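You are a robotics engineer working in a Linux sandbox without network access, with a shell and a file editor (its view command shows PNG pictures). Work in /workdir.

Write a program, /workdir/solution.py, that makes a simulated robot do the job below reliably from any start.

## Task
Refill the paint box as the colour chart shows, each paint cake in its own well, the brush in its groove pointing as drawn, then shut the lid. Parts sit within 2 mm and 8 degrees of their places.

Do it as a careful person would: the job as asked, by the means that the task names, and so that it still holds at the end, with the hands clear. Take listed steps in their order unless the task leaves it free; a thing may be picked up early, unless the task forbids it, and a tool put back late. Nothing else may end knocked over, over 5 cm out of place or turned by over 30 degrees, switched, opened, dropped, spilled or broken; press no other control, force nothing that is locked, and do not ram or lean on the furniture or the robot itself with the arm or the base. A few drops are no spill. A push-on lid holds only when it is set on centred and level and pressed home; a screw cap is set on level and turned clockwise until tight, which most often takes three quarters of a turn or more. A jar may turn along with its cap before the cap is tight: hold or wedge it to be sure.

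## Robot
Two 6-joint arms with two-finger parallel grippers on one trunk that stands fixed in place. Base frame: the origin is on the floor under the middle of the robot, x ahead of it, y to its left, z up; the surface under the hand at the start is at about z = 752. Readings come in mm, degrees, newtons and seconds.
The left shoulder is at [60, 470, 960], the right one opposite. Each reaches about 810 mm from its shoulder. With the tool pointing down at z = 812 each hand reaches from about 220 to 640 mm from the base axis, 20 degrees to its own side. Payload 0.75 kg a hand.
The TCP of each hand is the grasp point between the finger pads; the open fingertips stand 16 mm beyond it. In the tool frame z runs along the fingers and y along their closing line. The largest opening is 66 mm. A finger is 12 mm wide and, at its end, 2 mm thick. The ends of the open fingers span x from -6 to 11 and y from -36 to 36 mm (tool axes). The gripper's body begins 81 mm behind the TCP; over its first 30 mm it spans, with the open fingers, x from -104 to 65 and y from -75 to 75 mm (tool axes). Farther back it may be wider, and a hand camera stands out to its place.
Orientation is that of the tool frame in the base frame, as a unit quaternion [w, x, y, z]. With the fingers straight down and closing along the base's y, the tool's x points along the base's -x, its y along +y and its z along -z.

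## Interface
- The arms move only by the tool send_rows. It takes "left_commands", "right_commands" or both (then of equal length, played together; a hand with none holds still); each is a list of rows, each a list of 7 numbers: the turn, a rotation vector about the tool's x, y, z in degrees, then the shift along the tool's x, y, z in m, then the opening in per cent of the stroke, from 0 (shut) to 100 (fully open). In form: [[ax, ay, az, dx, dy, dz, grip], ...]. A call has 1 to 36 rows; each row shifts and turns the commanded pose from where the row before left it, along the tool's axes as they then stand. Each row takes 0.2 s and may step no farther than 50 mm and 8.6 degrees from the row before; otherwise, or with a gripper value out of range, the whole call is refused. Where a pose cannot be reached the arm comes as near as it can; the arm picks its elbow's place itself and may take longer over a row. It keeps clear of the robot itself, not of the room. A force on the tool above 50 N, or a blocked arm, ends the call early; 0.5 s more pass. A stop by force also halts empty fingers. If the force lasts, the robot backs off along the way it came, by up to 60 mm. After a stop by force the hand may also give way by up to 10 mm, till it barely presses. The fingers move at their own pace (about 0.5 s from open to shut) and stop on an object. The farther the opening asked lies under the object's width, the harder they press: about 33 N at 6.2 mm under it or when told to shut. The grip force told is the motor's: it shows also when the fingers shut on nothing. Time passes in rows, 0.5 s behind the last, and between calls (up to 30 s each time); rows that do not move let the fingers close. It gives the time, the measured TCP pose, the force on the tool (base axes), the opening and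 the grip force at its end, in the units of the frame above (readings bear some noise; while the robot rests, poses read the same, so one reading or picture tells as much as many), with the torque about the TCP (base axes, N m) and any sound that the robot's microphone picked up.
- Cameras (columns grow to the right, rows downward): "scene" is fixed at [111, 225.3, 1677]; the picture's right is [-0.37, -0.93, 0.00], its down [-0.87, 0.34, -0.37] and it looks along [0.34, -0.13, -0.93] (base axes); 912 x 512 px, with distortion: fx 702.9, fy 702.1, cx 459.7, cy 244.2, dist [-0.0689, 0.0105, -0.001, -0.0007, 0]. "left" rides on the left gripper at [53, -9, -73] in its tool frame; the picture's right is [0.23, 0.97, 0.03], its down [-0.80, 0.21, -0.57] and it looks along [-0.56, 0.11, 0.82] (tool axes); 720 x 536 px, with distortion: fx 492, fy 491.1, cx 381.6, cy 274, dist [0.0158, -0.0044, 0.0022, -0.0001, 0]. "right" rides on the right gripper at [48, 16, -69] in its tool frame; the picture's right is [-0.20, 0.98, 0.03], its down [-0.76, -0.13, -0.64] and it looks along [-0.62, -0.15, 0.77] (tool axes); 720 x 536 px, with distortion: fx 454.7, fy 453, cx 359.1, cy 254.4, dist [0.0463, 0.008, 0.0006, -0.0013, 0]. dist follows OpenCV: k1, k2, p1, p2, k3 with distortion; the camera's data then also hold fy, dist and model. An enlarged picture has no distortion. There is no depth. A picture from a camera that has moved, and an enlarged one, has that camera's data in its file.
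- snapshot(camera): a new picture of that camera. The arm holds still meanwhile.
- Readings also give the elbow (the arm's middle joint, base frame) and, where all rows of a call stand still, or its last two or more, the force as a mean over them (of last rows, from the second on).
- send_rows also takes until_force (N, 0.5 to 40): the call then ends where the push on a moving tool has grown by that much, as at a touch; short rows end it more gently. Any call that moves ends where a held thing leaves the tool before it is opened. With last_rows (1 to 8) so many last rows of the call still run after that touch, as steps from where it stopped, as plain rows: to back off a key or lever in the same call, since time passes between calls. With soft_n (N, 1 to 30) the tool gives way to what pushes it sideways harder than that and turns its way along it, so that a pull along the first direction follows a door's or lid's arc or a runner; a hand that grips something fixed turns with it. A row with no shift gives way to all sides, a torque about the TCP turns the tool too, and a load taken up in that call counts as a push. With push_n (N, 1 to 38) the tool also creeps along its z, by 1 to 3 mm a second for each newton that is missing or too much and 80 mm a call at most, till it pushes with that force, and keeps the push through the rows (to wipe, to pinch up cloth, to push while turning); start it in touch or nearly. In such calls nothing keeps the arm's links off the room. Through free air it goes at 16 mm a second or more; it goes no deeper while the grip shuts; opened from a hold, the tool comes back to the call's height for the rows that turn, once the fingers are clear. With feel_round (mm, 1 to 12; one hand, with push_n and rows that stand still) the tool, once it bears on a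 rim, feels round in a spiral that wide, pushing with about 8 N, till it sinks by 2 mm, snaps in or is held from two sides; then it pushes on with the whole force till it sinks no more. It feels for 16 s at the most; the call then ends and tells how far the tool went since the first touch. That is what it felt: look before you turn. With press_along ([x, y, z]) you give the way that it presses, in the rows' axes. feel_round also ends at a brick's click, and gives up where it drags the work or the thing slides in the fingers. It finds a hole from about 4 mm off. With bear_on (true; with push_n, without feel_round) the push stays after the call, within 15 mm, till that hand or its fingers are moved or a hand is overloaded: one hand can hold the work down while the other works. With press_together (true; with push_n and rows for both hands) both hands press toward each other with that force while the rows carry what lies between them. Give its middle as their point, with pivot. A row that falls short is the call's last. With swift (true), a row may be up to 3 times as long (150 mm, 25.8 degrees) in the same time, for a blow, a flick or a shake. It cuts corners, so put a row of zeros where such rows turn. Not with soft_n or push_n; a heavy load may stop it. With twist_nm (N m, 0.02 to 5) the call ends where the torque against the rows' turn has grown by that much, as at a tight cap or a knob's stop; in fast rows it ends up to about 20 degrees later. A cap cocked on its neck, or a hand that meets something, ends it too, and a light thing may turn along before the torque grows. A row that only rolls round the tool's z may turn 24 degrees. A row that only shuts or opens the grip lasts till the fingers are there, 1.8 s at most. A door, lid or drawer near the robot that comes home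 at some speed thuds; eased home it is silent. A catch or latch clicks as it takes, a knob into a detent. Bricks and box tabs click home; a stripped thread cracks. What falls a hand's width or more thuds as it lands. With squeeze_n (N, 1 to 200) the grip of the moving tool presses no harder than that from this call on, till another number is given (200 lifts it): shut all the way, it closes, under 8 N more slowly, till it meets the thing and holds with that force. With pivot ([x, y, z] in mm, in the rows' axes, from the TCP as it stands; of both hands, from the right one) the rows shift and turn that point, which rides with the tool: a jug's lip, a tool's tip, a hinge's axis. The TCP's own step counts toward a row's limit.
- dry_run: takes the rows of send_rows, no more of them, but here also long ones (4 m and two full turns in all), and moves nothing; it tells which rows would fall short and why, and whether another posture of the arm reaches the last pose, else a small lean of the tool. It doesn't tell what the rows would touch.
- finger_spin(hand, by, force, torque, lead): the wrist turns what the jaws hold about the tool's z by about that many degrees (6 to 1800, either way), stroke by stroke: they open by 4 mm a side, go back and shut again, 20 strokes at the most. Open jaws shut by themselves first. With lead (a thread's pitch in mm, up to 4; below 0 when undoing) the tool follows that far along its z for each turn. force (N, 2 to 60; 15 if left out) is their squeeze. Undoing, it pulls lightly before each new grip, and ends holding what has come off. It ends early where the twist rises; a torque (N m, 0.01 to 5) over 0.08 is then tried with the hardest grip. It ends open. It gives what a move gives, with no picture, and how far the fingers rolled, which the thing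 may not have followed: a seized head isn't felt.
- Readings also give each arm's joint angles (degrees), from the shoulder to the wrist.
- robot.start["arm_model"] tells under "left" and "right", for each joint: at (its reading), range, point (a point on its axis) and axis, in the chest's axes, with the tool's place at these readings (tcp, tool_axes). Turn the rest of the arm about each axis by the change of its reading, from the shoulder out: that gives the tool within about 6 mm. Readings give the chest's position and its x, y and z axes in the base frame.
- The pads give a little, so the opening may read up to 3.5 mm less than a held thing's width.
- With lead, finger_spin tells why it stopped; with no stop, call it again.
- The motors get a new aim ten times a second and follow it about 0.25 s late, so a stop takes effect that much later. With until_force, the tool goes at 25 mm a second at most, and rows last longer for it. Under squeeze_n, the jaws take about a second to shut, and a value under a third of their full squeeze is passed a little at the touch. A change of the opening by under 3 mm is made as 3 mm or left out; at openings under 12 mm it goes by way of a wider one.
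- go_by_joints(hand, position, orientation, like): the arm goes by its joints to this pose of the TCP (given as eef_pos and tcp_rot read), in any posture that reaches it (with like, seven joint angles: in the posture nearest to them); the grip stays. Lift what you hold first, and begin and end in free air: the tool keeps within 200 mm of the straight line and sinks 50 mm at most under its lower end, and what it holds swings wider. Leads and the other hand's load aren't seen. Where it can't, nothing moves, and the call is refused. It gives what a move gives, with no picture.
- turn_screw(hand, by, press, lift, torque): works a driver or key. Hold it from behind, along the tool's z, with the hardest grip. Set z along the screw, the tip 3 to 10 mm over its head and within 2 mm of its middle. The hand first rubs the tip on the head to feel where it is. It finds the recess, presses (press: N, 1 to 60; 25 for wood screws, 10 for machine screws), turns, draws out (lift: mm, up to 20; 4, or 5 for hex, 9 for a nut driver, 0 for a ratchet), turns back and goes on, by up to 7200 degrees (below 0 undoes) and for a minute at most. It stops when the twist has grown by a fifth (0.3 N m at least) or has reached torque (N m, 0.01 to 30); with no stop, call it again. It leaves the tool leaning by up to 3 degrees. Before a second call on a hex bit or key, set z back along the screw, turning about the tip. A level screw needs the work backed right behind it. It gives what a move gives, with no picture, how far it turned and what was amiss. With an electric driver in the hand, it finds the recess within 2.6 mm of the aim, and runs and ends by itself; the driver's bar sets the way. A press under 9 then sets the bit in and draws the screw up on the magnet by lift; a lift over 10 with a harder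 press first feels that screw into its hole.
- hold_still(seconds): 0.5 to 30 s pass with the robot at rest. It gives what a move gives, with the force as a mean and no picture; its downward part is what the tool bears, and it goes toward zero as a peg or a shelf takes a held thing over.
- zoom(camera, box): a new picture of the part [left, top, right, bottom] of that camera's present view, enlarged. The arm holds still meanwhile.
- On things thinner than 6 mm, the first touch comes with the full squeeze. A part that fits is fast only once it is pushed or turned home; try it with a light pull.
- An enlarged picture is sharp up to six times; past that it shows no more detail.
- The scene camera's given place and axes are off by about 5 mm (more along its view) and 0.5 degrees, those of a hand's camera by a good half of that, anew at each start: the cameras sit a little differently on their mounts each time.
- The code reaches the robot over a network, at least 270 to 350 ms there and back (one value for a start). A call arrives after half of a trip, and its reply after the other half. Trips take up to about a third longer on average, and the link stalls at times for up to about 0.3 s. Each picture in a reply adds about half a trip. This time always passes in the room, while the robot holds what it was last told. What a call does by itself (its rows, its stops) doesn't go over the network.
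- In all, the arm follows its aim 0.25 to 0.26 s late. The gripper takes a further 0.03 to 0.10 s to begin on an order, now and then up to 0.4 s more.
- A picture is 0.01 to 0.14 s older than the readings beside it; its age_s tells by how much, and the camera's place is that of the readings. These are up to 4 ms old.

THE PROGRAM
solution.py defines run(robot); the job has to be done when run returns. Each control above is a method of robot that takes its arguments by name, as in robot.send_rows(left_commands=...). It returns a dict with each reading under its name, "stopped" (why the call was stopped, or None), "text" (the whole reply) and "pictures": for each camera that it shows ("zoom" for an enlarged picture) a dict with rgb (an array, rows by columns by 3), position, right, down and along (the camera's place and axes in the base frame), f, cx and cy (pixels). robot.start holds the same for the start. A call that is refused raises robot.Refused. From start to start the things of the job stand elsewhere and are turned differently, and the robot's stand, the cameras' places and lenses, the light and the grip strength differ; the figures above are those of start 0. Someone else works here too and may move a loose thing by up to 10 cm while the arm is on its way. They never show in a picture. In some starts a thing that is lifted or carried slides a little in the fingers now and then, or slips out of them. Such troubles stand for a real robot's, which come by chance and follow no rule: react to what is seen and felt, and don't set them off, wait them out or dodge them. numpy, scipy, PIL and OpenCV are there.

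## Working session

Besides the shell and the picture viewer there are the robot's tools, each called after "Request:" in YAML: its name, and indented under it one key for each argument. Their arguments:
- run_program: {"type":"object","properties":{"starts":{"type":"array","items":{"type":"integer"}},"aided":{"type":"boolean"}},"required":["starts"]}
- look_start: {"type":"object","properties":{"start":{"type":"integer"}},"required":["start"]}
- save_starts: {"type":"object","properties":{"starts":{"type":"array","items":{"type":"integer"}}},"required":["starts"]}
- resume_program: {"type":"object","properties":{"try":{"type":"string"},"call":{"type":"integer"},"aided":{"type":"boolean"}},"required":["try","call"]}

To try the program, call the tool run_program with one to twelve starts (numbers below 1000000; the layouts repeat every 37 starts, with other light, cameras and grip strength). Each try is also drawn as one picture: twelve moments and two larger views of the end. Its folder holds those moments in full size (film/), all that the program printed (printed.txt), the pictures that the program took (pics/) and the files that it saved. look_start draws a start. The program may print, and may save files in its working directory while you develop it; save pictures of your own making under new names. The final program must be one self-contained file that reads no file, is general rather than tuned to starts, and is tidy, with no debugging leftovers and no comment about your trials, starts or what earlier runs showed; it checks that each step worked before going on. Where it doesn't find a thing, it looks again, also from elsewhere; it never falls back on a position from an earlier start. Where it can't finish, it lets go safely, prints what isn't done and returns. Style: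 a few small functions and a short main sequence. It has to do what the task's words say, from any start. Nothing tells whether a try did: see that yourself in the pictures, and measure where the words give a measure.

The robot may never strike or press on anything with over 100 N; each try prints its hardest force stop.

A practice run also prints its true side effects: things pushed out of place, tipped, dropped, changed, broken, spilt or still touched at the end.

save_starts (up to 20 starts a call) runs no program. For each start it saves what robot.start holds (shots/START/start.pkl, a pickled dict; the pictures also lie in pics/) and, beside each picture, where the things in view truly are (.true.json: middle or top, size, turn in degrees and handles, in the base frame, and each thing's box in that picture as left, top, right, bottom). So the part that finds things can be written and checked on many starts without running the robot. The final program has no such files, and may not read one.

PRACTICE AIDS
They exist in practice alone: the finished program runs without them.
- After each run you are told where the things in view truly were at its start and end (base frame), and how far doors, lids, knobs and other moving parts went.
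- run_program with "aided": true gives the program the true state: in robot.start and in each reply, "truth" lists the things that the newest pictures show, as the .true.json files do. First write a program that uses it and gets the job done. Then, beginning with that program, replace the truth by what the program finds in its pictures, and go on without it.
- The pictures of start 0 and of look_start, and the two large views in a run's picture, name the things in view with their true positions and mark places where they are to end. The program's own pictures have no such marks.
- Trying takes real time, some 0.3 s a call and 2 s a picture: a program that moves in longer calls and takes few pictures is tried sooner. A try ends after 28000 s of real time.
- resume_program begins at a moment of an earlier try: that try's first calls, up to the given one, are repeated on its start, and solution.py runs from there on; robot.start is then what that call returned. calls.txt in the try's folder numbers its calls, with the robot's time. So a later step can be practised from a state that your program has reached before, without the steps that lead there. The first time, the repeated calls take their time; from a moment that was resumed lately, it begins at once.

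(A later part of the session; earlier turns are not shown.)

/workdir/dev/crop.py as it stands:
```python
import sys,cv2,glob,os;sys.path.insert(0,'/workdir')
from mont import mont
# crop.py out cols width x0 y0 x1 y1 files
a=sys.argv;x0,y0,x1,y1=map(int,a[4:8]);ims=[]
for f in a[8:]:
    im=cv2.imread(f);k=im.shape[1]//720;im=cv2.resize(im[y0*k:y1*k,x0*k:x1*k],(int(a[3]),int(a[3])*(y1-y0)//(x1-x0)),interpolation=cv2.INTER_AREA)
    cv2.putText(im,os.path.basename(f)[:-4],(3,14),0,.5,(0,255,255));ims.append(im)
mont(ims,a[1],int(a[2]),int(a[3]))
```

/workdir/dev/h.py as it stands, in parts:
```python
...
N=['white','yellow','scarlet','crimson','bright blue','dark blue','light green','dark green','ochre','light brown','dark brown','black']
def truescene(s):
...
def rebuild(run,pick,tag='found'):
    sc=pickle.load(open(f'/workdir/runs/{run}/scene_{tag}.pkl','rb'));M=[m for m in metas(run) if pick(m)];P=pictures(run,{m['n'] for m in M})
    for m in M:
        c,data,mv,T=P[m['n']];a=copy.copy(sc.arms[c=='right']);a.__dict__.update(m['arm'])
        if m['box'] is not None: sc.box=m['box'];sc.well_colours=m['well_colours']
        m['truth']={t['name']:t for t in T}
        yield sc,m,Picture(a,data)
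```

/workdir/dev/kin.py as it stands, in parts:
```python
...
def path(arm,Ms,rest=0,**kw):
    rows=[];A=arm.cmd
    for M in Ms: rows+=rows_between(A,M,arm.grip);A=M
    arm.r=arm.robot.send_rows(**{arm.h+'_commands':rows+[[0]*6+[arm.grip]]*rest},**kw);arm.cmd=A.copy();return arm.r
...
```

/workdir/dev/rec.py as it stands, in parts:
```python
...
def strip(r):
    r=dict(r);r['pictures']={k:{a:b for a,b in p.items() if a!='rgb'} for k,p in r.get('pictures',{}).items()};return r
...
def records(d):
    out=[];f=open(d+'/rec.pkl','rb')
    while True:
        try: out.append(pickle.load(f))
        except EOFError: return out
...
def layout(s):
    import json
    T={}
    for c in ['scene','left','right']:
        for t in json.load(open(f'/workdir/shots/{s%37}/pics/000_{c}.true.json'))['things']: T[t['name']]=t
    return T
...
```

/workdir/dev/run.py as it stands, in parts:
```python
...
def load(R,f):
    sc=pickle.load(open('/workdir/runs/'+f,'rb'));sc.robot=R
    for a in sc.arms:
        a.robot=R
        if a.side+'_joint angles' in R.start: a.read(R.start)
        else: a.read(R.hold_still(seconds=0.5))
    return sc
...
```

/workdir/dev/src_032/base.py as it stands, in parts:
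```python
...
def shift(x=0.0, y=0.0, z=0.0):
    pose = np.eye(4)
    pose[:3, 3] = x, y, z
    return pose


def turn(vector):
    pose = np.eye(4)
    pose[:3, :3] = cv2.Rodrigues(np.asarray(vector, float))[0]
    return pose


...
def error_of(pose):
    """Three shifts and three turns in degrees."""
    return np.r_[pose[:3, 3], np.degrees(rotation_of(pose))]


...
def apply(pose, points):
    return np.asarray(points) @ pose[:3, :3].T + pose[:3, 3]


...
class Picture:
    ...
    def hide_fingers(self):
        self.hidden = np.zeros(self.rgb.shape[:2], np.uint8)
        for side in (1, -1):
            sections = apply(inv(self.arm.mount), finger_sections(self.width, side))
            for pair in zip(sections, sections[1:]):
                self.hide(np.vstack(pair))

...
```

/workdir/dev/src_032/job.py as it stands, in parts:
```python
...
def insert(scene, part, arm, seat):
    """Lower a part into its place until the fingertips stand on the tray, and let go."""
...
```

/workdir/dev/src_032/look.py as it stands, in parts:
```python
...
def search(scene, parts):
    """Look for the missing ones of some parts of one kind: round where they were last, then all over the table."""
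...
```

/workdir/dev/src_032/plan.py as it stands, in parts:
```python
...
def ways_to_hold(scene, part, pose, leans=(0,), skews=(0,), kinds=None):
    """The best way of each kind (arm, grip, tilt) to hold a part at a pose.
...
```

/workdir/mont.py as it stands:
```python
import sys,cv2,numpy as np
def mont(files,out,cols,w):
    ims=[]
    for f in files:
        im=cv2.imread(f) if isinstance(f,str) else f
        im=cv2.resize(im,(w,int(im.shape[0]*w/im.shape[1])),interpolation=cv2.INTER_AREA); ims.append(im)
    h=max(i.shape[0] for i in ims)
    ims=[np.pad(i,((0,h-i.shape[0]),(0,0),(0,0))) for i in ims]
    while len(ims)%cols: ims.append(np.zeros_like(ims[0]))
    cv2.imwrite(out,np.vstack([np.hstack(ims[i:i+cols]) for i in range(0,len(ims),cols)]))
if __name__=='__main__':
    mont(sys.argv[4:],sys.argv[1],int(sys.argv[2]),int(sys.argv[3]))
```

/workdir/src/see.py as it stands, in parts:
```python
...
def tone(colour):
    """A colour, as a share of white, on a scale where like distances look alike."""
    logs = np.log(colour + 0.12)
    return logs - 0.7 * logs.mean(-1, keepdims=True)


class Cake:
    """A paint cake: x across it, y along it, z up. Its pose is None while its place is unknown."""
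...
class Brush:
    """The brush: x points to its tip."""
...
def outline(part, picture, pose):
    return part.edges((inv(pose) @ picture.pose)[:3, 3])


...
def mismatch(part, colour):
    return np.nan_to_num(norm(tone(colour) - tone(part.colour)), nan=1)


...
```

```bash
cd /workdir && cat dev/h.py t45.py; cat dev/rec.py
```

```text
import sys;sys.path[:0]=['/workdir/src','/workdir/dev','/workdir']
import rec,job,see,base,dbg,pickle,glob,time,os
from job import *
from mont import mont
def bgr(im): return np.ascontiguousarray(np.clip(np.nan_to_num(im),0,255).astype(np.uint8)[...,::-1])
def draw(im,p,pose,E,c=(0,255,0),k=1,o=(0,0)):
    for u in p.pixels(apply(inv(p.pose)@pose,E[:,:3])):
        if abs(u).max()<5000: cv2.circle(im,tuple((((u-o+.5)*k-.5)*16).astype(int).tolist()),12,c,-1,cv2.LINE_AA,4)
    return im
N=['white','yellow','scarlet','crimson','bright blue','dark blue','light green','dark green','ochre','light brown','dark brown','black']
def truescene(s):
    class R: start=pickle.load(open(f'/workdir/shots/{s}/start.pkl','rb'))
    sc=Scene(R);t=rec.layout(s);b=t['watercolour paint box'];c=t['colour chart']
    sc.scale=b['size'][0]/142;sc.table=b['foot_top_z'][0];sc.palette=np.ones((12,3))
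    sc.box=shift(*b['centre'][:2],sc.table+13*sc.scale)@turn(Z*rad(b['yaw']-180))@shift(y=3.2*sc.scale)
    sc.chart=shift(*c['centre'][:2],sc.table+135.3)@turn(Z*rad(c['yaw']))@turn(X*CHART_LEAN)
    sc.parts=[Cake(sc,i) for i in range(12)]+[Brush(sc,np.pi)]
    for p,n in zip(sc.parts,[n+' paint cake' for n in N]+['pocket paintbrush']):
        if n in t: p.pose=shift(*t[n]['centre'][:2],sc.table+p.size[2]/2)@turn(Z*rad(t[n]['yaw']))
    return sc
def pictures(run,ns):
    """raw picture data by call number"""
    d='/workdir/runs/'+run;R=[r for r in rec.records(d) if not isinstance(r[2],str)]
    files=sorted([f for f in glob.glob(d+'/pics/*.png') if not os.path.basename(f).startswith('000_')],key=lambda f:int(os.path.basename(f).split('_')[0]));k=0;out={};mv=R[0][2]
    for n,(name,kw,r) in enumerate(R):
        if n==0: continue
        if 'left_eef_pos' in r: mv=r
        for c,p in r['pictures'].items():
            if n in ns: out[n]=(c,dict(p,rgb=cv2.imread(files[k])[...,::-1].copy()),mv,r.get('truth',[]))
            k+=1
    return out
def metas(run):
    out=[];f=open(f'/workdir/runs/{run}/meta.pkl','rb')
    while True:
        try: out.append(pickle.load(f))
        except EOFError: return out
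def rebuild(run,pick,tag='found'):
    sc=pickle.load(open(f'/workdir/runs/{run}/scene_{tag}.pkl','rb'));M=[m for m in metas(run) if pick(m)];P=pictures(run,{m['n'] for m in M})
    for m in M:
        c,data,mv,T=P[m['n']];a=copy.copy(sc.arms[c=='right']);a.__dict__.update(m['arm'])
        if m['box'] is not None: sc.box=m['box'];sc.well_colours=m['well_colours']
        m['truth']={t['name']:t for t in T}
        yield sc,m,Picture(a,data)
import sys;sys.path.insert(0,'dev')
from h import *
import re
A=[];F=[]
for d in sorted(sum([glob.glob(f'runs/{r}_start*') for r in sys.argv[1:]],[])):
    L=open(d+'/log.txt').read().splitlines();cur=[];name=None
    def flush():
        if cur:
            c=np.array(cur);ax=1 if 'brush' in name else 2;F.append(c[0,ax])
            if len(c)>1:
                A.extend(c[1:,ax])
                if abs(np.median(c[-3:,ax]))>.45 or abs(c[0,ax])>1.2 or abs(c[-1,-1]-c[0,-1])>.4: print(d[5:],name[:24],int(c[0,0]),'along',c[:,ax],'m',c[0,7:9],c[-1,7:9],'w',c[[0,-1],-1])
    for l in L:
        if 'CARRY' in l: flush();cur=[];name=l.split('CARRY')[1]
        if '  held' in l: cur.append([float(x) for x in re.findall(r'-?\d+\.?\d*',l)])
    flush()
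print(np.percentile(F,[1,5,25,50,75,95,99]),np.percentile(A,[1,5,25,50,75,95,99]))
import pickle,glob,os,cv2,numpy as np,time
np.set_printoptions(precision=2,suppress=True,linewidth=220,floatmode='fixed')
def strip(r):
    r=dict(r);r['pictures']={k:{a:b for a,b in p.items() if a!='rgb'} for k,p in r.get('pictures',{}).items()};return r
class Rec:
    def __init__(s,robot):
        s._r=robot;s.start=robot.start;s.Refused=robot.Refused;s.f=open('rec.pkl','wb');s.n=0;pickle.dump(('start',{},strip(s.start)),s.f)
    def __getattr__(s,name):
        def call(**kw):
            try: r=getattr(s._r,name)(**kw)
            except s.Refused as e:
                pickle.dump((name,kw,str(e)),s.f);s.f.flush();raise
            s.n+=1;s.last=r;pickle.dump((name,kw,strip(r)),s.f);s.f.flush();return r
        return call
def records(d):
    out=[];f=open(d+'/rec.pkl','rb')
    while True:
        try: out.append(pickle.load(f))
        except EOFError: return out
class End(BaseException): pass
class Replay:
    class Refused(Exception): pass
    def __init__(s,d):
        s.d=d;s.R=records(d);s.i=0;s.n=0
        s.files=sorted([f for f in glob.glob(d+'/pics/*.png') if not os.path.basename(f).startswith('000_')],key=lambda f:int(os.path.basename(f).split('_')[0]));s.k=0
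        s.start=s.lastmove=s.R[0][2]
        for c,p in s.start['pictures'].items(): p['rgb']=cv2.imread(f'{d}/pics/000_{c}.png')[...,::-1].copy()
    def __getattr__(s,name):
        def call(**kw):
            while True:
                s.i+=1
                if s.i>=len(s.R): raise End('end')
                n,k,r=s.R[s.i];pic=n in('snapshot','zoom')
                if pic==(name in('snapshot','zoom')): break
                if pic: s.i-=1;return s.lastmove
            if not pic and not isinstance(r,str): s.lastmove=r
            if isinstance(r,str): raise s.Refused(r)
            s.n+=1;r=dict(r);r['pictures']={c:dict(p) for c,p in r['pictures'].items()}
            for c,p in r['pictures'].items(): s.file=s.files[s.k];p['rgb']=cv2.imread(s.file)[...,::-1].copy();s.k+=1
            s.last=r;return r
        return call
def layout(s):
    import json
    T={}
    for c in ['scene','left','right']:
        for t in json.load(open(f'/workdir/shots/{s%37}/pics/000_{c}.true.json'))['things']: T[t['name']]=t
    return T
def changes(d,tol=2):
    last={}
    for i,(n,k,r) in enumerate(records(d)):
        if isinstance(r,str): continue
        if 'left_eef_pos' in r: mv=r
        for t in r.get('truth',[]):
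            o=last.get(t['name']);last[t['name']]=(i,t)
            if o and (np.abs(np.subtract(o[1]['centre'],t['centre'])).max()>=tol): print(o[0],'->',i,t['name'],o[1]['centre'],t['centre'],t.get('yaw'),t.get('tilt'),'L',np.round(mv['left_eef_pos']),'R',np.round(mv['right_eef_pos']),mv['clock'])
```

```bash
cd /workdir && cat > t50.py <<'E'
# in-hand apparent depth per start/arm/part
import sys;sys.path.insert(0,'dev')
from h import *
for d in sorted(sum([glob.glob(f'runs/{r}*') for r in sys.argv[1:]],[])):
    out=collections.defaultdict(list);W=collections.defaultdict(list)
    for sc,m,p in rebuild(d[5:],lambda m:m['tag']=='held' and m['part']<12):
        part=sc.parts[m['part']];p.hide_fingers();pose=m['poses'][0];E=outline(part,p,pose)
        q,a,b=p.fit(pose,E,(1.2,1,.8,.6),(.2,.2,1,3,3,5),signed=False,tolerance=1.)
        out[m['side'][0],m['part']].append(100*(norm((inv(p.pose)@pose)[:3,3])/norm((inv(p.pose)@q)[:3,3])-1));W[m['side'][0],m['part']].append(p.width)
    print(d[5:],'scale %.3f'%sc.scale,' '.join('%s%d:%.1f/%.1f'%(*k,np.median(v),np.min(W[k])) for k,v in sorted(out.items())),[dbg.fmt(error_of(inv(a.given_mount)@a.mount)[:3]) for a in sc.arms])
E
python3 t50.py 032
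```

```text
032_start13 scale 0.968 l0:2.5/10.6 l1:3.7/10.6 l2:1.8/10.6 l3:1.8/10.6 l4:1.3/10.6 l5:1.0/10.6 l7:1.8/10.6 l8:1.5/10.6 l9:2.9/10.6 l10:2.8/10.6 l11:2.1/10.6 r3:0.6/25.9 r4:2.1/10.6 r6:2.1/10.6 r7:0.7/25.9 r10:0.8/25.9 r11:0.2/25.9 ['[0.49 -0.48 2.37]', '[-0.03 3.03 -0.33]']
032_start17 scale 1.098 l0:2.3/12.1 l1:1.4/12.1 l2:2.0/12.1 l3:-0.2/12.1 l4:1.9/12.2 l5:1.5/12.2 l6:1.9/12.1 l7:1.9/12.1 l8:2.0/12.1 l9:1.7/12.1 l10:2.0/12.1 l11:1.5/12.1 r0:1.5/29.6 r2:0.9/12.1 r7:0.0/29.6 r8:-0.3/29.6 r10:-0.1/29.6 ['[-2.05 -0.07 2.49]', '[0.24 0.77 -3.85]']
032_start18 scale 0.958 l0:2.0/10.5 l1:0.6/10.5 l2:1.8/10.5 l3:1.8/10.5 l4:1.2/10.5 l5:2.0/10.5 l6:2.2/10.5 l7:1.8/10.5 l8:2.3/10.5 l9:1.7/10.5 l10:1.8/10.5 l11:1.8/10.5 r2:-1.4/25.7 r6:0.2/25.7 r8:-5.0/25.7 r10:1.4/25.7 ['[0.16 -0.29 -3.20]', '[0.48 0.70 -1.23]']
032_start20 scale 1.002 l0:2.6/11.0 l1:2.2/11.0 l2:0.2/11.0 l3:2.1/11.0 l4:1.4/11.0 l5:1.0/11.0 l6:2.1/11.0 l7:1.9/11.0 l8:2.0/11.0 l9:4.8/11.0 l10:2.0/11.0 l11:2.1/11.0 r1:-2.6/27.0 ['[1.13 2.83 -3.48]', '[-1.23 1.82 2.14]']
032_start21 scale 1.065 l0:2.8/11.8 l1:1.2/11.8 l2:2.1/11.8 l3:0.0/11.8 l4:2.9/11.8 l5:1.0/11.8 l6:2.9/11.8 l7:0.4/11.8 l8:0.8/11.8 l9:2.7/11.8 l10:2.0/11.8 l11:3.0/11.9 r5:0.4/28.7 ['[0.06 -2.03 -7.67]', '[0.62 1.27 3.00]']
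032_start23 scale 0.972 l0:2.0/10.6 l1:1.6/10.6 l2:1.7/10.6 l3:1.1/10.6 l4:1.4/10.6 l5:0.0/10.4 l6:2.8/10.6 l7:1.7/10.6 l8:2.1/10.4 l9:1.9/10.6 l10:2.0/10.6 l11:-0.8/10.6 r0:1.1/26.0 r1:1.2/26.0 r3:0.0/26.0 r4:-0.3/26.0 r7:0.8/26.0 ['[0.81 -0.40 -1.23]', '[0.87 0.98 -2.09]']
032_start25 scale 1.024 l0:1.6/11.5 l1:-0.1/11.5 l2:3.2/11.5 l6:1.7/11.5 l7:2.6/11.5 r0:2.0/11.5 r1:2.2/11.5 r3:2.6/11.5 r4:1.6/11.5 r5:1.9/11.5 r6:2.1/11.5 r8:3.3/11.5 r9:2.6/11.5 r10:2.9/11.5 r11:2.8/11.5 ['[0.89 1.20 -0.75]', '[0.51 3.42 -3.37]']
032_start6 scale 1.057 l0:2.4/11.5 l1:1.8/11.8 l2:1.9/11.8 l3:1.9/11.8 l4:0.5/11.8 l5:0.7/11.8 l6:1.9/11.8 l7:1.9/11.8 l8:2.8/11.8 l9:2.2/11.8 l10:1.4/11.8 l11:1.4/11.8 r3:-0.4/28.5 r6:0.1/28.5 r7:0.2/28.5 r10:-0.5/28.5 ['[0.82 2.31 2.63]', '[2.01 1.01 -0.74]']
```

```bash
cd /workdir && python3 - <<'E'
import sys;sys.path.insert(0,'dev')
import rec
last=None
for i,(n,k,r) in enumerate(rec.records('runs/032_start25')):
    if isinstance(r,str): continue
    for t in r.get('truth',[]):
        if 'ochre' in t['name'] and i>185:
            cur=(t['centre'],t.get('yaw'),t['tilt'],t['foot_top_z'])
            if last is None or abs(cur[2]-last[2])>3 or abs(cur[0][2]-last[0][2])>1: print(i,cur);last=cur
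E
grep -n -B60 -A12 "could not be lined" runs/032_start21/log.txt | grep -v -E "  box |  held" | cut -c1-120; grep -B22 -A8 "was not gripped" runs/032_start20/log.txt | cut -c1-140
```

```text
186 ([317.0, -121.0, 780.0], 106.0, 0, [776.0, 784.0])
188 ([338.0, 55.0, 877.0], 85.0, 4, [873.0, 882.0])
190 ([336.0, 72.0, 778.0], 85.0, 4, [774.0, 782.0])
192 ([337.0, 72.0, 769.0], 85.0, 4, [765.0, 773.0])
194 ([338.0, 74.0, 766.0], 85.0, 5, [762.0, 771.0])
197 ([337.0, 75.0, 761.0], -5.0, 90, [755.0, 767.0])
720 ([350.0, 69.0, 772.0], -5.0, 90, [762.0, 782.0])
722 ([350.0, 66.0, 769.0], -32.0, 90, [755.0, 784.0])
347-330   miss [-0.23 0.20 -3.04 0.03 0.09 0.05]
348-330   PRESSED [-0.23 0.20 -3.04] 3.50 3.82 [-0.53 -0.03]
349-332    settle [-0.17 -0.38 0.82 -0.08 0.09 -0.04]
352-333   miss [0.10 -0.44 0.41 -0.14 -0.03 -0.08]
353-334    press 3.59 [-1.20 0.70 7.70] 12.00
356-335   miss [0.93 -0.31 -3.14 -0.14 -0.04 -0.18]
357-335   PRESSED [0.93 -0.31 -3.14] 3.40 3.82 [-0.21 -0.14]
358-337    settle [-0.45 -0.12 0.07 -0.00 0.38 -0.18]
361-338   miss [-0.13 -0.11 -0.30 -0.03 0.23 -0.19]
362-339    press 3.59 [-2.10 -0.40 5.10] 11.90
365-340   miss [0.75 0.27 -4.00 0.00 0.16 -0.17]
366-340   PRESSED [0.75 0.27 -4.00] 2.52 3.81 [0.06 -0.05]
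367-342    settle [-0.25 0.26 -0.06 -0.07 -0.04 0.02]
370-343   miss [-0.36 -0.05 -0.49 -0.07 -0.11 0.07]
371-344    press 2.69 [-1.60 1.70 7.00] 11.90
374-345   miss [-0.66 0.12 -3.15 -0.02 -0.06 -0.01]
375-345   PRESSED [-0.66 0.12 -3.15] 3.47 3.81 [-0.18 -0.00]
376-347    settle [-1.19 -0.12 0.46 -0.08 0.09 -0.05]
377-348    settle [0.24 -0.63 0.46 -0.18 0.05 0.02]
380-349   miss [0.27 -0.53 0.25 -0.29 -0.03 0.04]
381-350    press 3.49 [-0.50 0.90 7.00] 11.90
384-351   miss [0.56 -0.39 -3.22 -0.24 -0.04 0.06]
385-351   PRESSED [0.56 -0.39 -3.22] 3.46 3.81 [0.02 -0.14]
386-353    settle [0.17 -0.13 0.01 -0.07 -0.07 0.17]
389-354   miss [0.32 -0.17 -0.45 -0.14 -0.13 0.16]
390-355    press 2.79 [-1.70 0.00 7.40] 11.90
393-356   miss [-0.50 -0.06 -3.23 -0.06 0.06 0.19]
394-356   PRESSED [-0.50 -0.06 -3.23] 3.18 3.81 [-0.16 -0.16]
395-358    settle [-1.24 -0.36 0.48 -0.08 0.19 0.21]
396-359    settle [0.02 0.15 0.68 -0.01 0.07 -0.35]
399-360   miss [0.18 -0.01 0.27 -0.06 -0.05 -0.24]
400-361    press 3.68 [-1.40 0.70 7.50] 11.90
403-362   miss [0.70 -0.02 -3.28 -0.14 -0.08 -0.01]
404-362   PRESSED [0.70 -0.02 -3.28] 3.06 3.81 [0.09 -0.17]
405:362 TROUBLE paint cake 11 could not be lined up
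407-369    settle [0.51 0.69 -0.02 -0.46 0.12 0.11]
408-370    press 6.11 [2.30 -0.40 3.00] 11.90
409-373 SAVED 373
410-373 CARRY paint cake 11 0.00 left 12.30 0.00 True [0.00 0.00 0.00] 0.00 0.00
411-375   track [1.16 -1.26 -0.10 -0.51] 0.69 0.31 0.04 0.43
413-377   track [-0.32 -0.45 -0.35 0.29] 0.63 0.37 0.13 0.58
414-378    settle [-2.11 -0.28 -1.10 0.02 0.30 -0.12]
415-379    settle [0.13 0.93 -0.30 -0.14 -0.20 0.42]
416-380    press 5.60 [0.10 0.00 5.30] 26.10
417-380   felt 0.25 2.07 [0.23 0.85 -4.50 -0.15 -0.24 0.42]
504   held [-0.25 0.62 -0.00 0.02 0.02 0.33] 0.28 0.17 11.00
504   miss [0.17 0.44 0.95 0.18 -0.35 0.10]
505    press 6.50 [-0.60 0.90 6.70] 11.00
506   box [0.12 0.12 0.05 -0.02 0.02 -0.01] 0.37 0.01 0.09
506   held [0.45 -0.77 0.00 -0.02 0.00 0.08] 0.21 0.26 11.00
506   miss [0.54 1.11 -5.30 0.51 -0.57 0.01]
506   PRESSED [0.54 1.11 -5.30] -0.30 3.16 [0.74 0.89]
512    settle [-0.11 -0.30 0.79 0.12 0.05 0.03]
513    press 5.60 [-4.00 2.10 7.50] 0.90
513   FLUSH -0.40 0.90 [0.59 -0.31]
515 RESULT paint cake 4 [-0.86 1.01 12.00] yaw 1 tilt 0 box [423.0, 228.0, 755.0] 96
515 SAVED 515
515 CARRY paint cake 2 2.54 right 27.06 -22.00 False [0.00 -0.00 -0.00] 0.54 0.54
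518   track [1.47 -1.38 -0.23 -0.09] 0.77 0.23 0.21 1.28
518   box [-0.94 2.13 -1.26 0.19 -0.24 -0.72] 0.17 0.10 0.16
520   track [0.74 0.35 -0.24 0.23] 0.71 0.29 0.13 1.14
521    settle [0.52 0.79 -0.21 -0.13 -0.07 0.24]
522    press 3.74 [-8.00 -6.90 6.50] 41.20
522   felt 0.16 0.00 [2.00 0.23 -2.53 -0.28 -0.47 0.15]
523   track [-0.14 -0.02 -0.03 -0.09] 0.81 0.19 0.11 1.09
525    settle [-3.78 -1.61 -2.98 0.16 0.80 -0.37]
526    settle [5.21 -0.89 6.00 -0.27 -0.94 0.08]
527 TROUBLE paint cake 2 was not gripped
533   box [0.00 0.21 0.39 0.17 0.32 -0.25] 0.85 0.04 0.04
540 candidate [538.88 -68.09 750.45] 0.79 1.28 0.21 0.04 [1.24 1.12 0.08]
540 found paint cake 2 [538.88 -68.09 750.45] 0.21
540 SAVED 540
540 CARRY paint cake 2 2.54 right 27.06 -22.00 False [-0.00 -0.00 -0.00] 0.54 0.54
542   track [1.57 -1.38 -0.30 -0.02] 0.77 0.23 0.21 1.28
542   box [0.19 2.21 -0.70 0.17 -0.48 -1.19] 0.15 0.09 0.15
544   track [0.94 1.20 -0.34 0.08] 0.69 0.31 0.11 1.13
```

```bash
cd /workdir && grep -n -A32 "CARRY paint cake 11" runs/032_start21/log.txt | head -36 | cut -c1-130; cd runs/032_start21/dbg; python3 /workdir/dev/crop.py /workdir/v.png 4 480 230 100 560 400 $(ls | awk -F_ '$1>=296 && $1<=326' | head -12)
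```

```text
290:288 CARRY paint cake 11 1.64 left 12.30 -11.00 True [-10.99 0.00 179.66] 1.50 0.13
291-290   track [-0.51 -0.14 0.46 -0.20] 0.92 0.08 0.17 0.47
292-290   box [0.00 0.00 0.00 -0.00 -0.00 -0.00] 0.00 0.00 1.00
293-290   BOX SEARCH [-121.11 119.78 -0.35 -0.04 -0.12 -16.00] 0.00 0.00 1.00
294-292   track [-0.10 -0.52 0.41 -0.09] 0.77 0.23 0.32 0.23
295-293    settle [-0.96 -1.02 -2.76 0.28 0.19 -0.23]
296-294    press 0.10 [-3.00 3.80 4.80] 26.00
297-294   felt 2.07 1.78 [-0.97 -1.02 -1.46 0.28 0.20 -0.23]
298-295   track [0.07 -0.30 0.05 -0.01] 0.77 0.23 0.36 0.20
299-297    settle [-1.10 2.87 -1.54 0.39 0.69 0.21]
300-298    settle [-0.88 1.41 -1.49 0.32 0.27 0.13]
301-299    settle [0.01 -2.14 -0.09 -0.11 -0.05 -0.06]
302-300    settle [0.03 0.04 -0.67 -0.09 -0.21 -0.06]
303-301   shut 12.10 12.30 [-0.00 -0.25 -0.33]
304-303   held [0.31 2.26 0.00 0.02 -0.00 -0.05] 0.16 0.30 12.10
305-305   box [0.44 -0.60 -0.42 0.12 -0.11 -0.06] 0.96 0.01 0.04
306-305   held [-0.11 -0.03 0.00 0.02 -0.01 0.70] 0.19 0.26 12.10
307-305   miss [15.13 -18.89 112.21 -0.29 0.19 -0.04]
308-307   box [-0.05 0.73 0.25 -0.20 0.03 -0.04] 0.57 0.01 0.07
309-307   held [-0.66 -0.14 0.00 0.01 -0.02 0.16] 0.21 0.22 12.10
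310-307   miss [0.77 -1.34 8.90 -0.03 -0.19 -0.05]
311-308    settle [-1.34 -0.43 0.72 0.01 0.40 -0.00]
312-309    settle [0.55 -0.51 0.02 -0.07 0.10 -0.09]
313-310   box [-0.06 -0.17 0.02 0.02 -0.00 0.01] 0.49 0.01 0.10
314-310   held [-0.38 0.22 0.00 -0.01 -0.01 0.53] 0.17 0.26 12.10
315-310   miss [1.06 -0.44 -0.40 -0.13 -0.03 -0.10]
316-311    settle [-0.20 -0.48 -0.19 -0.07 0.22 -0.18]
317-312   box [-0.14 0.24 -0.12 -0.00 0.03 -0.00] 0.49 0.00 0.10
318-312   held [-0.39 0.10 0.00 0.00 -0.01 -0.02] 0.21 0.22 12.00
319-312   miss [0.10 -0.49 -0.42 -0.14 0.12 -0.22]
320-313    press 2.29 [-0.90 1.00 7.10] 12.00
321-314   box [0.04 -0.34 0.28 -0.01 -0.02 0.03] 0.47 0.00 0.10
322-314   held [-0.27 -0.07 0.00 0.03 -0.01 -0.10] 0.20 0.23 12.00
--
410:373 CARRY paint cake 11 0.00 left 12.30 0.00 True [0.00 0.00 0.00] 0.00 0.00
411-375   track [1.16 -1.26 -0.10 -0.51] 0.69 0.31 0.04 0.43
```

View /workdir/v.png

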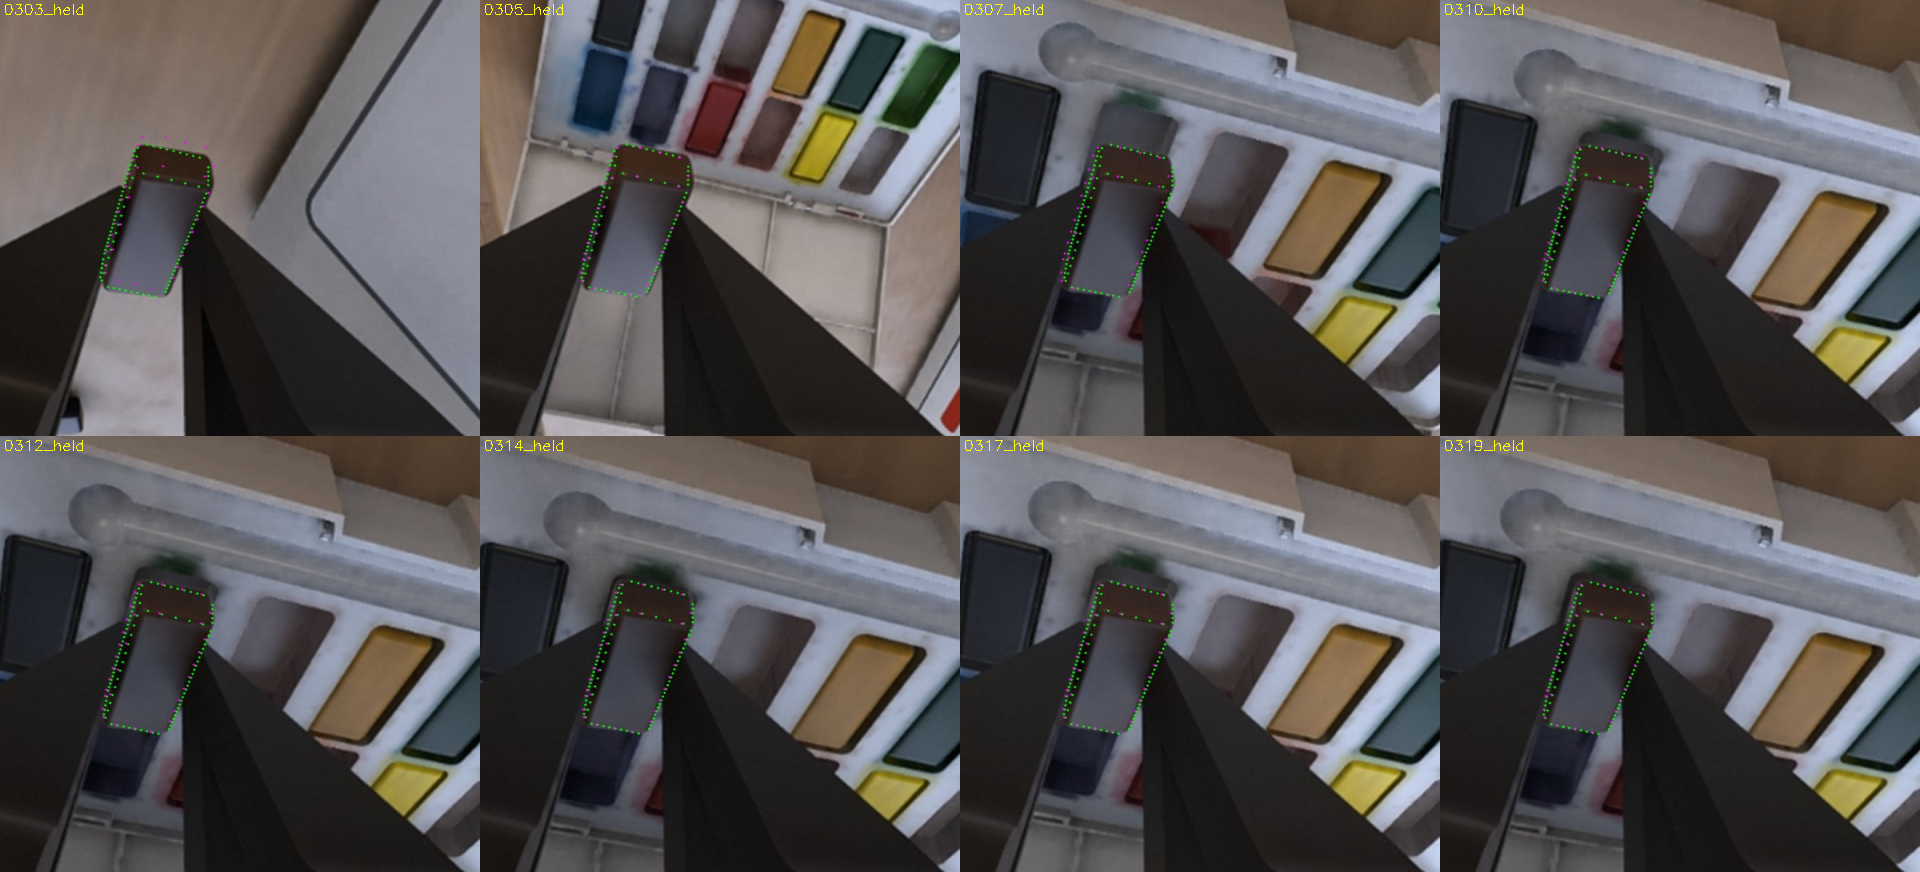

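```bash
cd /workdir && cat > t51.py <<'E'
# true offset of the held part from its seat at each PRESSED, against the camera's
import sys,re;sys.path.insert(0,'dev')
from h import *
ALL=[]
for d in sorted(sum([glob.glob(f'runs/{r}*') for r in sys.argv[1:]],[])):
    R=[r for r in rec.records(d) if not isinstance(r[2],str)];sc=pickle.load(open(d+'/scene_found.pkl','rb'));out=collections.defaultdict(list)
    for l in open(d+'/log.txt'):
        w=l.split();v=[float(x) for x in re.findall(r'-?\d+\.\d+',l)]
        if w[1]=='CARRY': i=int(w[4])-1 if 'cake' in l else 12;key=(int(w[0]),i,w[6][0],v[2],round(v[3]),round(v[4]));first=None
        if w[1]=='held' and first is None: first=v[1]
        if w[1]=='PRESSED' and i<12:
            T={t['name']:t for t in R[int(w[0])][2]['truth']};b=T.get('watercolour paint box');c=T.get(N[i]+' paint cake')
            if b and c:
                B=shift(*b['centre'][:2],b['centre'][2]+6.5*sc.scale)@turn(Z*rad(b['yaw']-180))@shift(y=3.8*sc.scale)
                out[key].append(np.r_[apply(inv(B),c['centre'])-sc.parts[i].seat[:3,3]-v[:3]-[0,0,2.4],c['tilt'],first,v[3]])
    m=np.mean([np.mean(v,0) for v in out.values()],0)
    for k,v in out.items():
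        a=np.mean(v,0);a[:3]-=m[:3];ALL.append(a)
        if len(v)>2 or abs(a[4])>1: print(d[5:],k,len(v),a)
ALL=np.array(ALL);print(ALL.std(0));print(np.corrcoef(ALL.T))
E
python3 t51.py 032
```

```text
032_start17 (345, 5, 'l', 0.0, -11, 0) 3 [ 0.31  0.44 -0.02  6.00 -0.30  2.12]
032_start18 (326, 1, 'l', -11.0, 0, 0) 3 [-0.29  0.63 -0.79  0.67 -0.09  2.24]
032_start20 (484, 3, 'l', 11.0, 0, 0) 1 [ 0.20  0.14 -1.01  1.00 -1.15 -0.30]
032_start20 (561, 1, 'l', 0.0, 0, 0) 2 [ 0.08 -0.09  0.45  2.50  1.06  0.66]
032_start21 (152, 11, 'l', 0.0, -11, 0) 5 [ 0.53 -0.55  0.49  5.00  0.67  2.87]
032_start21 (218, 3, 'l', 0.0, 0, 0) 1 [ 0.17  0.49 -0.27  0.00  1.46  0.61]
032_start21 (288, 10, 'l', -11.0, -11, 0) 9 [ 0.33 -0.99  1.01  4.78  2.26  3.27]
032_start21 (619, 2, 'l', 22.0, 0, 0) 2 [-0.48 -0.52 -0.42  1.50 -1.33  2.47]
032_start23 (236, 8, 'l', -22.0, 0, 0) 2 [ 0.20 -0.23  0.26  1.00  1.61  1.96]
032_start23 (273, 5, 'l', -32.0, 0, 0) 1 [-0.41  0.14 -0.84  0.00  1.26  0.70]
032_start23 (481, 4, 'l', 0.0, 0, 0) 1 [ 0.95  0.40 -0.07  0.00  1.27  0.31]
032_start25 (173, 8, 'r', 11.0, 0, 0) 1 [ 0.30  0.05  0.48  5.00 -1.31  0.96]
032_start6 (199, 8, 'l', 22.0, 0, 0) 2 [ 0.17 -0.78 -0.17  0.50 -1.05  1.67]
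032_start6 (248, 2, 'l', -11.0, 0, 0) 1 [ 0.13 -0.44  0.41  0.00  1.78  0.10]
032_start6 (281, 1, 'l', -11.0, 0, 0) 2 [ 0.49  0.71 -0.05  1.00  1.37  1.54]
[0.40 0.50 0.56 1.63 0.65 0.82]
[[ 1.00 -0.07  0.08  0.08  0.13  0.00]
 [-0.07  1.00 -0.38 -0.06 -0.16 -0.13]
 [ 0.08 -0.38  1.00  0.07  0.18 -0.04]
 [ 0.08 -0.06  0.07  1.00 -0.14  0.27]
 [ 0.13 -0.16  0.18 -0.14  1.00  0.17]
 [ 0.00 -0.13 -0.04  0.27  0.17  1.00]]
```

```bash
cd /workdir && cat t27.py; grep -h CARRY runs/032*/log.txt runs/027*/log.txt | grep True | awk '{print}' | python3 -c "
import sys,re,numpy as np
from scipy.spatial.transform import Rotation as R
n=0
for l in sys.stdin:
    v=[float(x) for x in re.search(r'\[(.*?)\]',l).group(1).split()];n+=1
    t=np.degrees(np.arccos(R.from_rotvec(np.radians(v)).as_matrix()[2,2].clip(-1,1)))
    if t>1 or float(l.split()[-1])>1.8: print('%.0f'%t,l.strip())
print(n)"
```

```text
import sys;sys.path.insert(0,'dev')
from h import *
for s in map(int,sys.argv[1:]):
    try: sc=truescene(s)
    except KeyError as e: print(s,e);continue
    t0=time.time();txt=[]
    for p in sorted(sc.loose(),key=lambda p:(p is sc.parts[-1],-p.pose[1,3])):
        c,a,b,d=plan_carry(sc,p);p.done=True
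        txt.append('%.1f%s%s%s'%(c,a.arm.side[0] if d else a.arm.side[0].upper(),'w'*int(8<a.span<20),'b'*(p is sc.parts[-1])))
    print(s,' '.join(txt),'%.0fs'%(time.time()-t0),flush=True)
7 134 CARRY paint cake 5 2.92 left 12.68 11.00 True [-10.99 0.00 179.66] 2.78 0.13
7 345 CARRY paint cake 6 1.59 left 12.68 0.00 True [-10.99 0.00 179.66] 1.59 0.00
7 103 CARRY paint cake 8 1.41 left 11.07 0.00 True [-0.00 -7.00 -0.00] 1.41 0.00
7 152 CARRY paint cake 8 2.84 left 11.57 -11.00 True [-0.00 -7.00 0.00] 2.71 0.13
7 187 CARRY paint cake 10 1.50 left 11.57 0.00 True [-10.99 0.00 179.66] 1.50 0.00
7 152 CARRY paint cake 12 1.46 left 12.30 0.00 True [-10.99 0.00 179.66] 1.46 0.00
7 288 CARRY paint cake 11 1.64 left 12.30 -11.00 True [-10.99 0.00 179.66] 1.50 0.13
7 289 CARRY paint cake 3 1.64 left 11.82 -11.00 True [-10.99 0.00 179.66] 1.51 0.13
7 517 CARRY paint cake 5 1.65 right 11.82 11.00 True [0.00 7.00 -0.00] 1.50 0.15
7 95 CARRY paint cake 6 2.85 left 12.20 -11.00 True [-0.86 -6.97 -13.98] 2.72 0.13
7 310 CARRY paint cake 11 2.55 left 12.62 11.00 True [0.00 7.00 -0.00] 2.42 0.13
7 358 CARRY paint cake 2 1.80 left 12.62 11.00 True [-10.99 0.00 179.66] 1.67 0.13
7 64 CARRY paint cake 10 1.65 left 11.18 -11.00 True [-10.99 0.00 179.66] 1.52 0.13
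0 179 CARRY paint cake 9 inf left 28.62 -40.00 True [-0.00 -0.00 0.00] inf inf
7 177 CARRY paint cake 8 3.04 left 11.57 -11.00 True [-0.00 -7.00 -0.00] 2.90 0.13
7 212 CARRY paint cake 11 1.50 left 11.57 0.00 True [-10.99 0.00 179.66] 1.50 0.00
0 788 CARRY the brush inf left 5.43 -40.00 True [-0.00 -0.00 -0.00] inf inf
7 365 CARRY paint cake 2 2.99 left 11.62 22.00 True [-0.00 -7.00 -0.00] 2.46 0.54
0 59 CARRY paint cake 3 inf left 28.12 -40.00 True [-0.00 -0.00 0.00] inf inf
0 62 CARRY paint cake 3 inf left 28.12 -40.00 True [-0.00 -0.00 0.00] inf inf
7 108 CARRY paint cake 6 2.54 left 12.03 -11.00 True [-0.00 -7.00 0.00] 2.41 0.13
233
```

```bash
cd /workdir && cat > t52.py <<'E'
import sys;sys.path.insert(0,'dev')
from h import *
for s in list(range(39))+[47,74,84,121]:
    try: sc=truescene(s)
    except KeyError as e: print(s,e);continue
    txt=[]
    for i,p in enumerate(sc.parts):
        c=[min(w.cost for w in ways_to_hold(sc,p,sc.box@p.seat,l).values()) for l in ((0,),(-4,4),(-8,8))]
        if min(c)<c[0] or c[0]>6: txt.append('%d:%.1f/%.1f/%.1f'%(i,*c))
    if txt: print(s,*txt)
E
python3 t52.py
```

```text
10 'colour chart'
14 'colour chart'
16 'colour chart'
47 'colour chart'
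84 'colour chart'
121 'colour chart'
```

```bash
cd /workdir && ls runs/*_start{10,14,16}/scene_*.pkl | head -20; python3 - <<'E'
import sys;sys.path.insert(0,'dev')
from h import *
for s in (10,14,16):
    print(s,rec.layout(s)['watercolour paint box'])
    for f in sorted(glob.glob(f'runs/*_start{s}/scene_*.pkl'))[-1:]:
        try: sc=pickle.load(open(f,'rb'))
        except Exception as e: print(f,e);continue
        sc.lid=rad(122);sc.palette=np.ones((12,3));sc.parts=[Cake(sc,i) for i in range(12)]+[Brush(sc,0)]
        print(f,[np.round([min(w.cost for w in ways_to_hold(sc,p,sc.box@p.seat,l).values()) for l in ((0,),(-4,4))],1).tolist() for p in sc.parts])
E
```

```text
10 {'name': 'watercolour paint box', 'centre': [539.0, 110.0, 757.0], 'size': [142.0, 90.0, 17.0], 'yaw': -114.0, 'tilt': 0, 'foot_top_z': [748.0, 766.0]}
14 {'name': 'watercolour paint box', 'centre': [516.0, 85.0, 766.0], 'size': [144.0, 91.0, 18.0], 'yaw': 78.0, 'tilt': 0, 'foot_top_z': [757.0, 775.0], 'box': [664, 52, 729, 72]}
16 {'name': 'watercolour paint box', 'centre': [432.0, 39.0, 767.0], 'size': [146.0, 93.0, 18.0], 'yaw': -178.0, 'tilt': 0, 'foot_top_z': [758.0, 776.0], 'box': [643, -12, 749, 153]}ls: cannot access 'runs/*_start10/scene_*.pkl': No such file or directory
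ls: cannot access 'runs/*_start14/scene_*.pkl': No such file or directory
ls: cannot access 'runs/*_start16/scene_*.pkl': No such file or directory
```

```bash
cd /workdir && cat > t53.py <<'E'
import sys;sys.path.insert(0,'dev')
from h import *
for f in sorted(sum([glob.glob(f'runs/{r}*/scene_found.pkl') for r in sys.argv[1:]],[])):
    try: sc=pickle.load(open(f,'rb'))
    except Exception as e: print(f,e);continue
    P=sc.parts[:12]
    if any(p.looks is None for p in P): print(f,'missing',[p.name for p in P if p.looks is None]);continue
    C=np.array([[mismatch(q,p.looks)**2 for q in P] for p in P]);out=[]
    for i,j in itertools.combinations(range(12),2):
        gap=norm(tone(P[i].colour)-tone(P[j].colour))
        out.append(((C[i,j]+C[j,i]-C[i,i]-C[j,j])/(2*gap),gap,N[i],N[j]))
    out.sort();print(f[5:17],'mis',np.round(np.sqrt(np.diag(C)),2),' | '.join('%.2f/%.2f %s-%s'%o for o in out[:2]))
E
python3 t53.py 025 027 031 032
```

```text
025_start0/s mis [0.08 0.31 0.06 0.09 0.22 0.11 0.09 0.15 0.06 0.02 0.01 0.07] 0.22/0.23 light brown-dark brown | 0.23/0.15 dark blue-black
runs/025_start12/scene_found.pkl missing ['paint cake 4']
025_start20/ mis [0.06 0.22 0.27 0.09 0.32 0.12 0.10 0.15 0.11 0.07 0.22 0.06] 0.03/0.22 light brown-dark brown | 0.25/0.15 dark blue-black
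025_start29/ mis [0.13 0.38 0.17 0.18 0.25 0.08 0.16 0.10 0.11 0.09 0.07 0.13] 0.21/0.15 dark blue-black | 0.24/0.25 light brown-dark brown
025_start3/s mis [0.07 0.46 0.15 0.19 0.31 0.10 0.12 0.15 0.03 0.07 0.03 0.06] 0.19/0.13 dark blue-black | 0.21/0.23 light brown-dark brown
025_start5/s mis [0.11 0.23 0.35 0.27 0.28 0.12 0.17 0.11 0.17 0.12 0.10 0.01] 0.20/0.25 light brown-dark brown | 0.23/0.14 dark blue-black
025_start7/s mis [0.08 0.09 0.09 0.13 0.25 0.13 0.07 0.13 0.02 0.02 0.03 0.07] 0.21/0.23 light brown-dark brown | 0.23/0.14 dark blue-black
025_start8/s mis [0.11 0.36 0.37 0.17 0.20 0.09 0.18 0.17 0.22 0.05 0.06 0.06] 0.17/0.20 light brown-dark brown | 0.19/0.14 dark blue-black
027_start11/ mis [0.12 0.40 0.05 0.10 0.21 0.02 0.11 0.12 0.04 0.08 0.05 0.03] 0.12/0.24 light brown-dark brown | 0.16/0.15 dark blue-black
027_start12/ mis [0.12 0.31 0.25 0.10 0.20 0.09 0.15 0.14 0.12 0.06 0.06 0.03] 0.21/0.16 dark blue-black | 0.23/0.23 light brown-dark brown
027_start2/s mis [0.10 0.20 0.48 0.28 0.26 0.10 0.17 0.13 0.13 0.14 0.21 0.05] 0.00/0.27 light brown-dark brown | 0.19/0.16 dark blue-black
027_start20/ mis [0.07 0.21 0.28 0.09 0.28 0.08 0.10 0.17 0.12 0.06 0.25 0.06] 0.02/0.23 light brown-dark brown | 0.20/0.15 dark blue-black
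027_start24/ mis [0.09 0.41 0.19 0.09 0.33 0.17 0.13 0.11 0.10 0.05 0.09 0.05] 0.23/0.22 light brown-dark brown | 0.24/0.14 dark blue-black
027_start31/ mis [0.03 0.42 0.29 0.13 0.25 0.11 0.12 0.16 0.22 0.08 0.07 0.06] 0.20/0.14 dark blue-black | 0.24/0.22 light brown-dark brown
027_start4/s mis [0.08 0.11 0.18 0.08 0.20 0.07 0.16 0.15 0.07 0.08 0.07 0.03] 0.18/0.15 dark blue-black | 0.22/0.22 light brown-dark brown
runs/027_start6/scene_found.pkl missing ['paint cake 10']
027_start8/s mis [0.11 0.36 0.42 0.17 0.20 0.08 0.17 0.19 0.22 0.11 0.05 0.06] 0.18/0.14 dark blue-black | 0.21/0.20 light brown-dark brown
027_start9/s mis [0.09 0.58 0.36 0.32 0.34 0.09 0.21 0.22 0.33 0.18 0.09 0.06] 0.00/0.35 scarlet-crimson | 0.09/0.20 light brown-dark brown
031_start0/s mis [0.09 0.33 0.06 0.08 0.22 0.10 0.08 0.14 0.06 0.04 0.03 0.04] 0.22/0.23 light brown-dark brown | 0.23/0.14 dark blue-black
031_start11/ mis [0.13 0.39 0.05 0.10 0.20 0.02 0.11 0.13 0.04 0.07 0.05 0.03] 0.17/0.16 dark blue-black | 0.18/0.25 light brown-dark brown
031_start20/ mis [0.07 0.20 0.27 0.09 0.27 0.07 0.09 0.16 0.12 0.07 0.07 0.07] 0.17/0.23 light brown-dark brown | 0.19/0.16 dark blue-black
031_start8/s mis [0.12 0.33 0.39 0.17 0.17 0.10 0.22 0.18 0.20 0.11 0.07 0.04] 0.18/0.14 dark blue-black | 0.20/0.18 bright blue-dark blue
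032_start13/ mis [0.10 0.65 0.20 0.21 0.34 0.11 0.19 0.23 0.25 0.09 0.06 0.05] 0.21/0.15 dark blue-black | 0.27/0.23 light brown-dark brown
032_start17/ mis [0.07 0.24 0.16 0.09 0.20 0.11 0.05 0.17 0.15 0.02 0.03 0.05] 0.22/0.23 light brown-dark brown | 0.23/0.14 dark blue-black
032_start18/ mis [0.09 0.57 0.13 0.14 0.26 0.11 0.11 0.12 0.16 0.06 0.11 0.05] 0.21/0.20 light brown-dark brown | 0.22/0.14 dark blue-black
032_start20/ mis [0.07 0.21 0.27 0.09 0.28 0.10 0.10 0.16 0.13 0.06 0.07 0.06] 0.18/0.23 light brown-dark brown | 0.21/0.15 dark blue-black
032_start21/ mis [0.10 0.15 0.13 0.07 0.23 0.10 0.08 0.11 0.05 0.10 0.11 0.05] 0.15/0.15 dark blue-black | 0.25/0.19 dark green-black
032_start23/ mis [0.08 0.31 0.51 0.22 0.29 0.12 0.17 0.20 0.42 0.14 0.07 0.04] 0.24/0.15 dark blue-black | 0.29/0.23 light brown-dark brown
032_start25/ mis [0.05 0.54 0.47 0.19 0.23 0.09 0.13 0.13 0.28 0.16 0.07 0.04] 0.22/0.15 dark blue-black | 0.26/0.20 light brown-dark brown
032_start6/s mis [0.10 0.20 0.23 0.09 0.24 0.09 0.13 0.12 0.09 0.09 0.05 0.02] 0.21/0.14 dark blue-black | 0.23/0.23 light brown-dark brown
```

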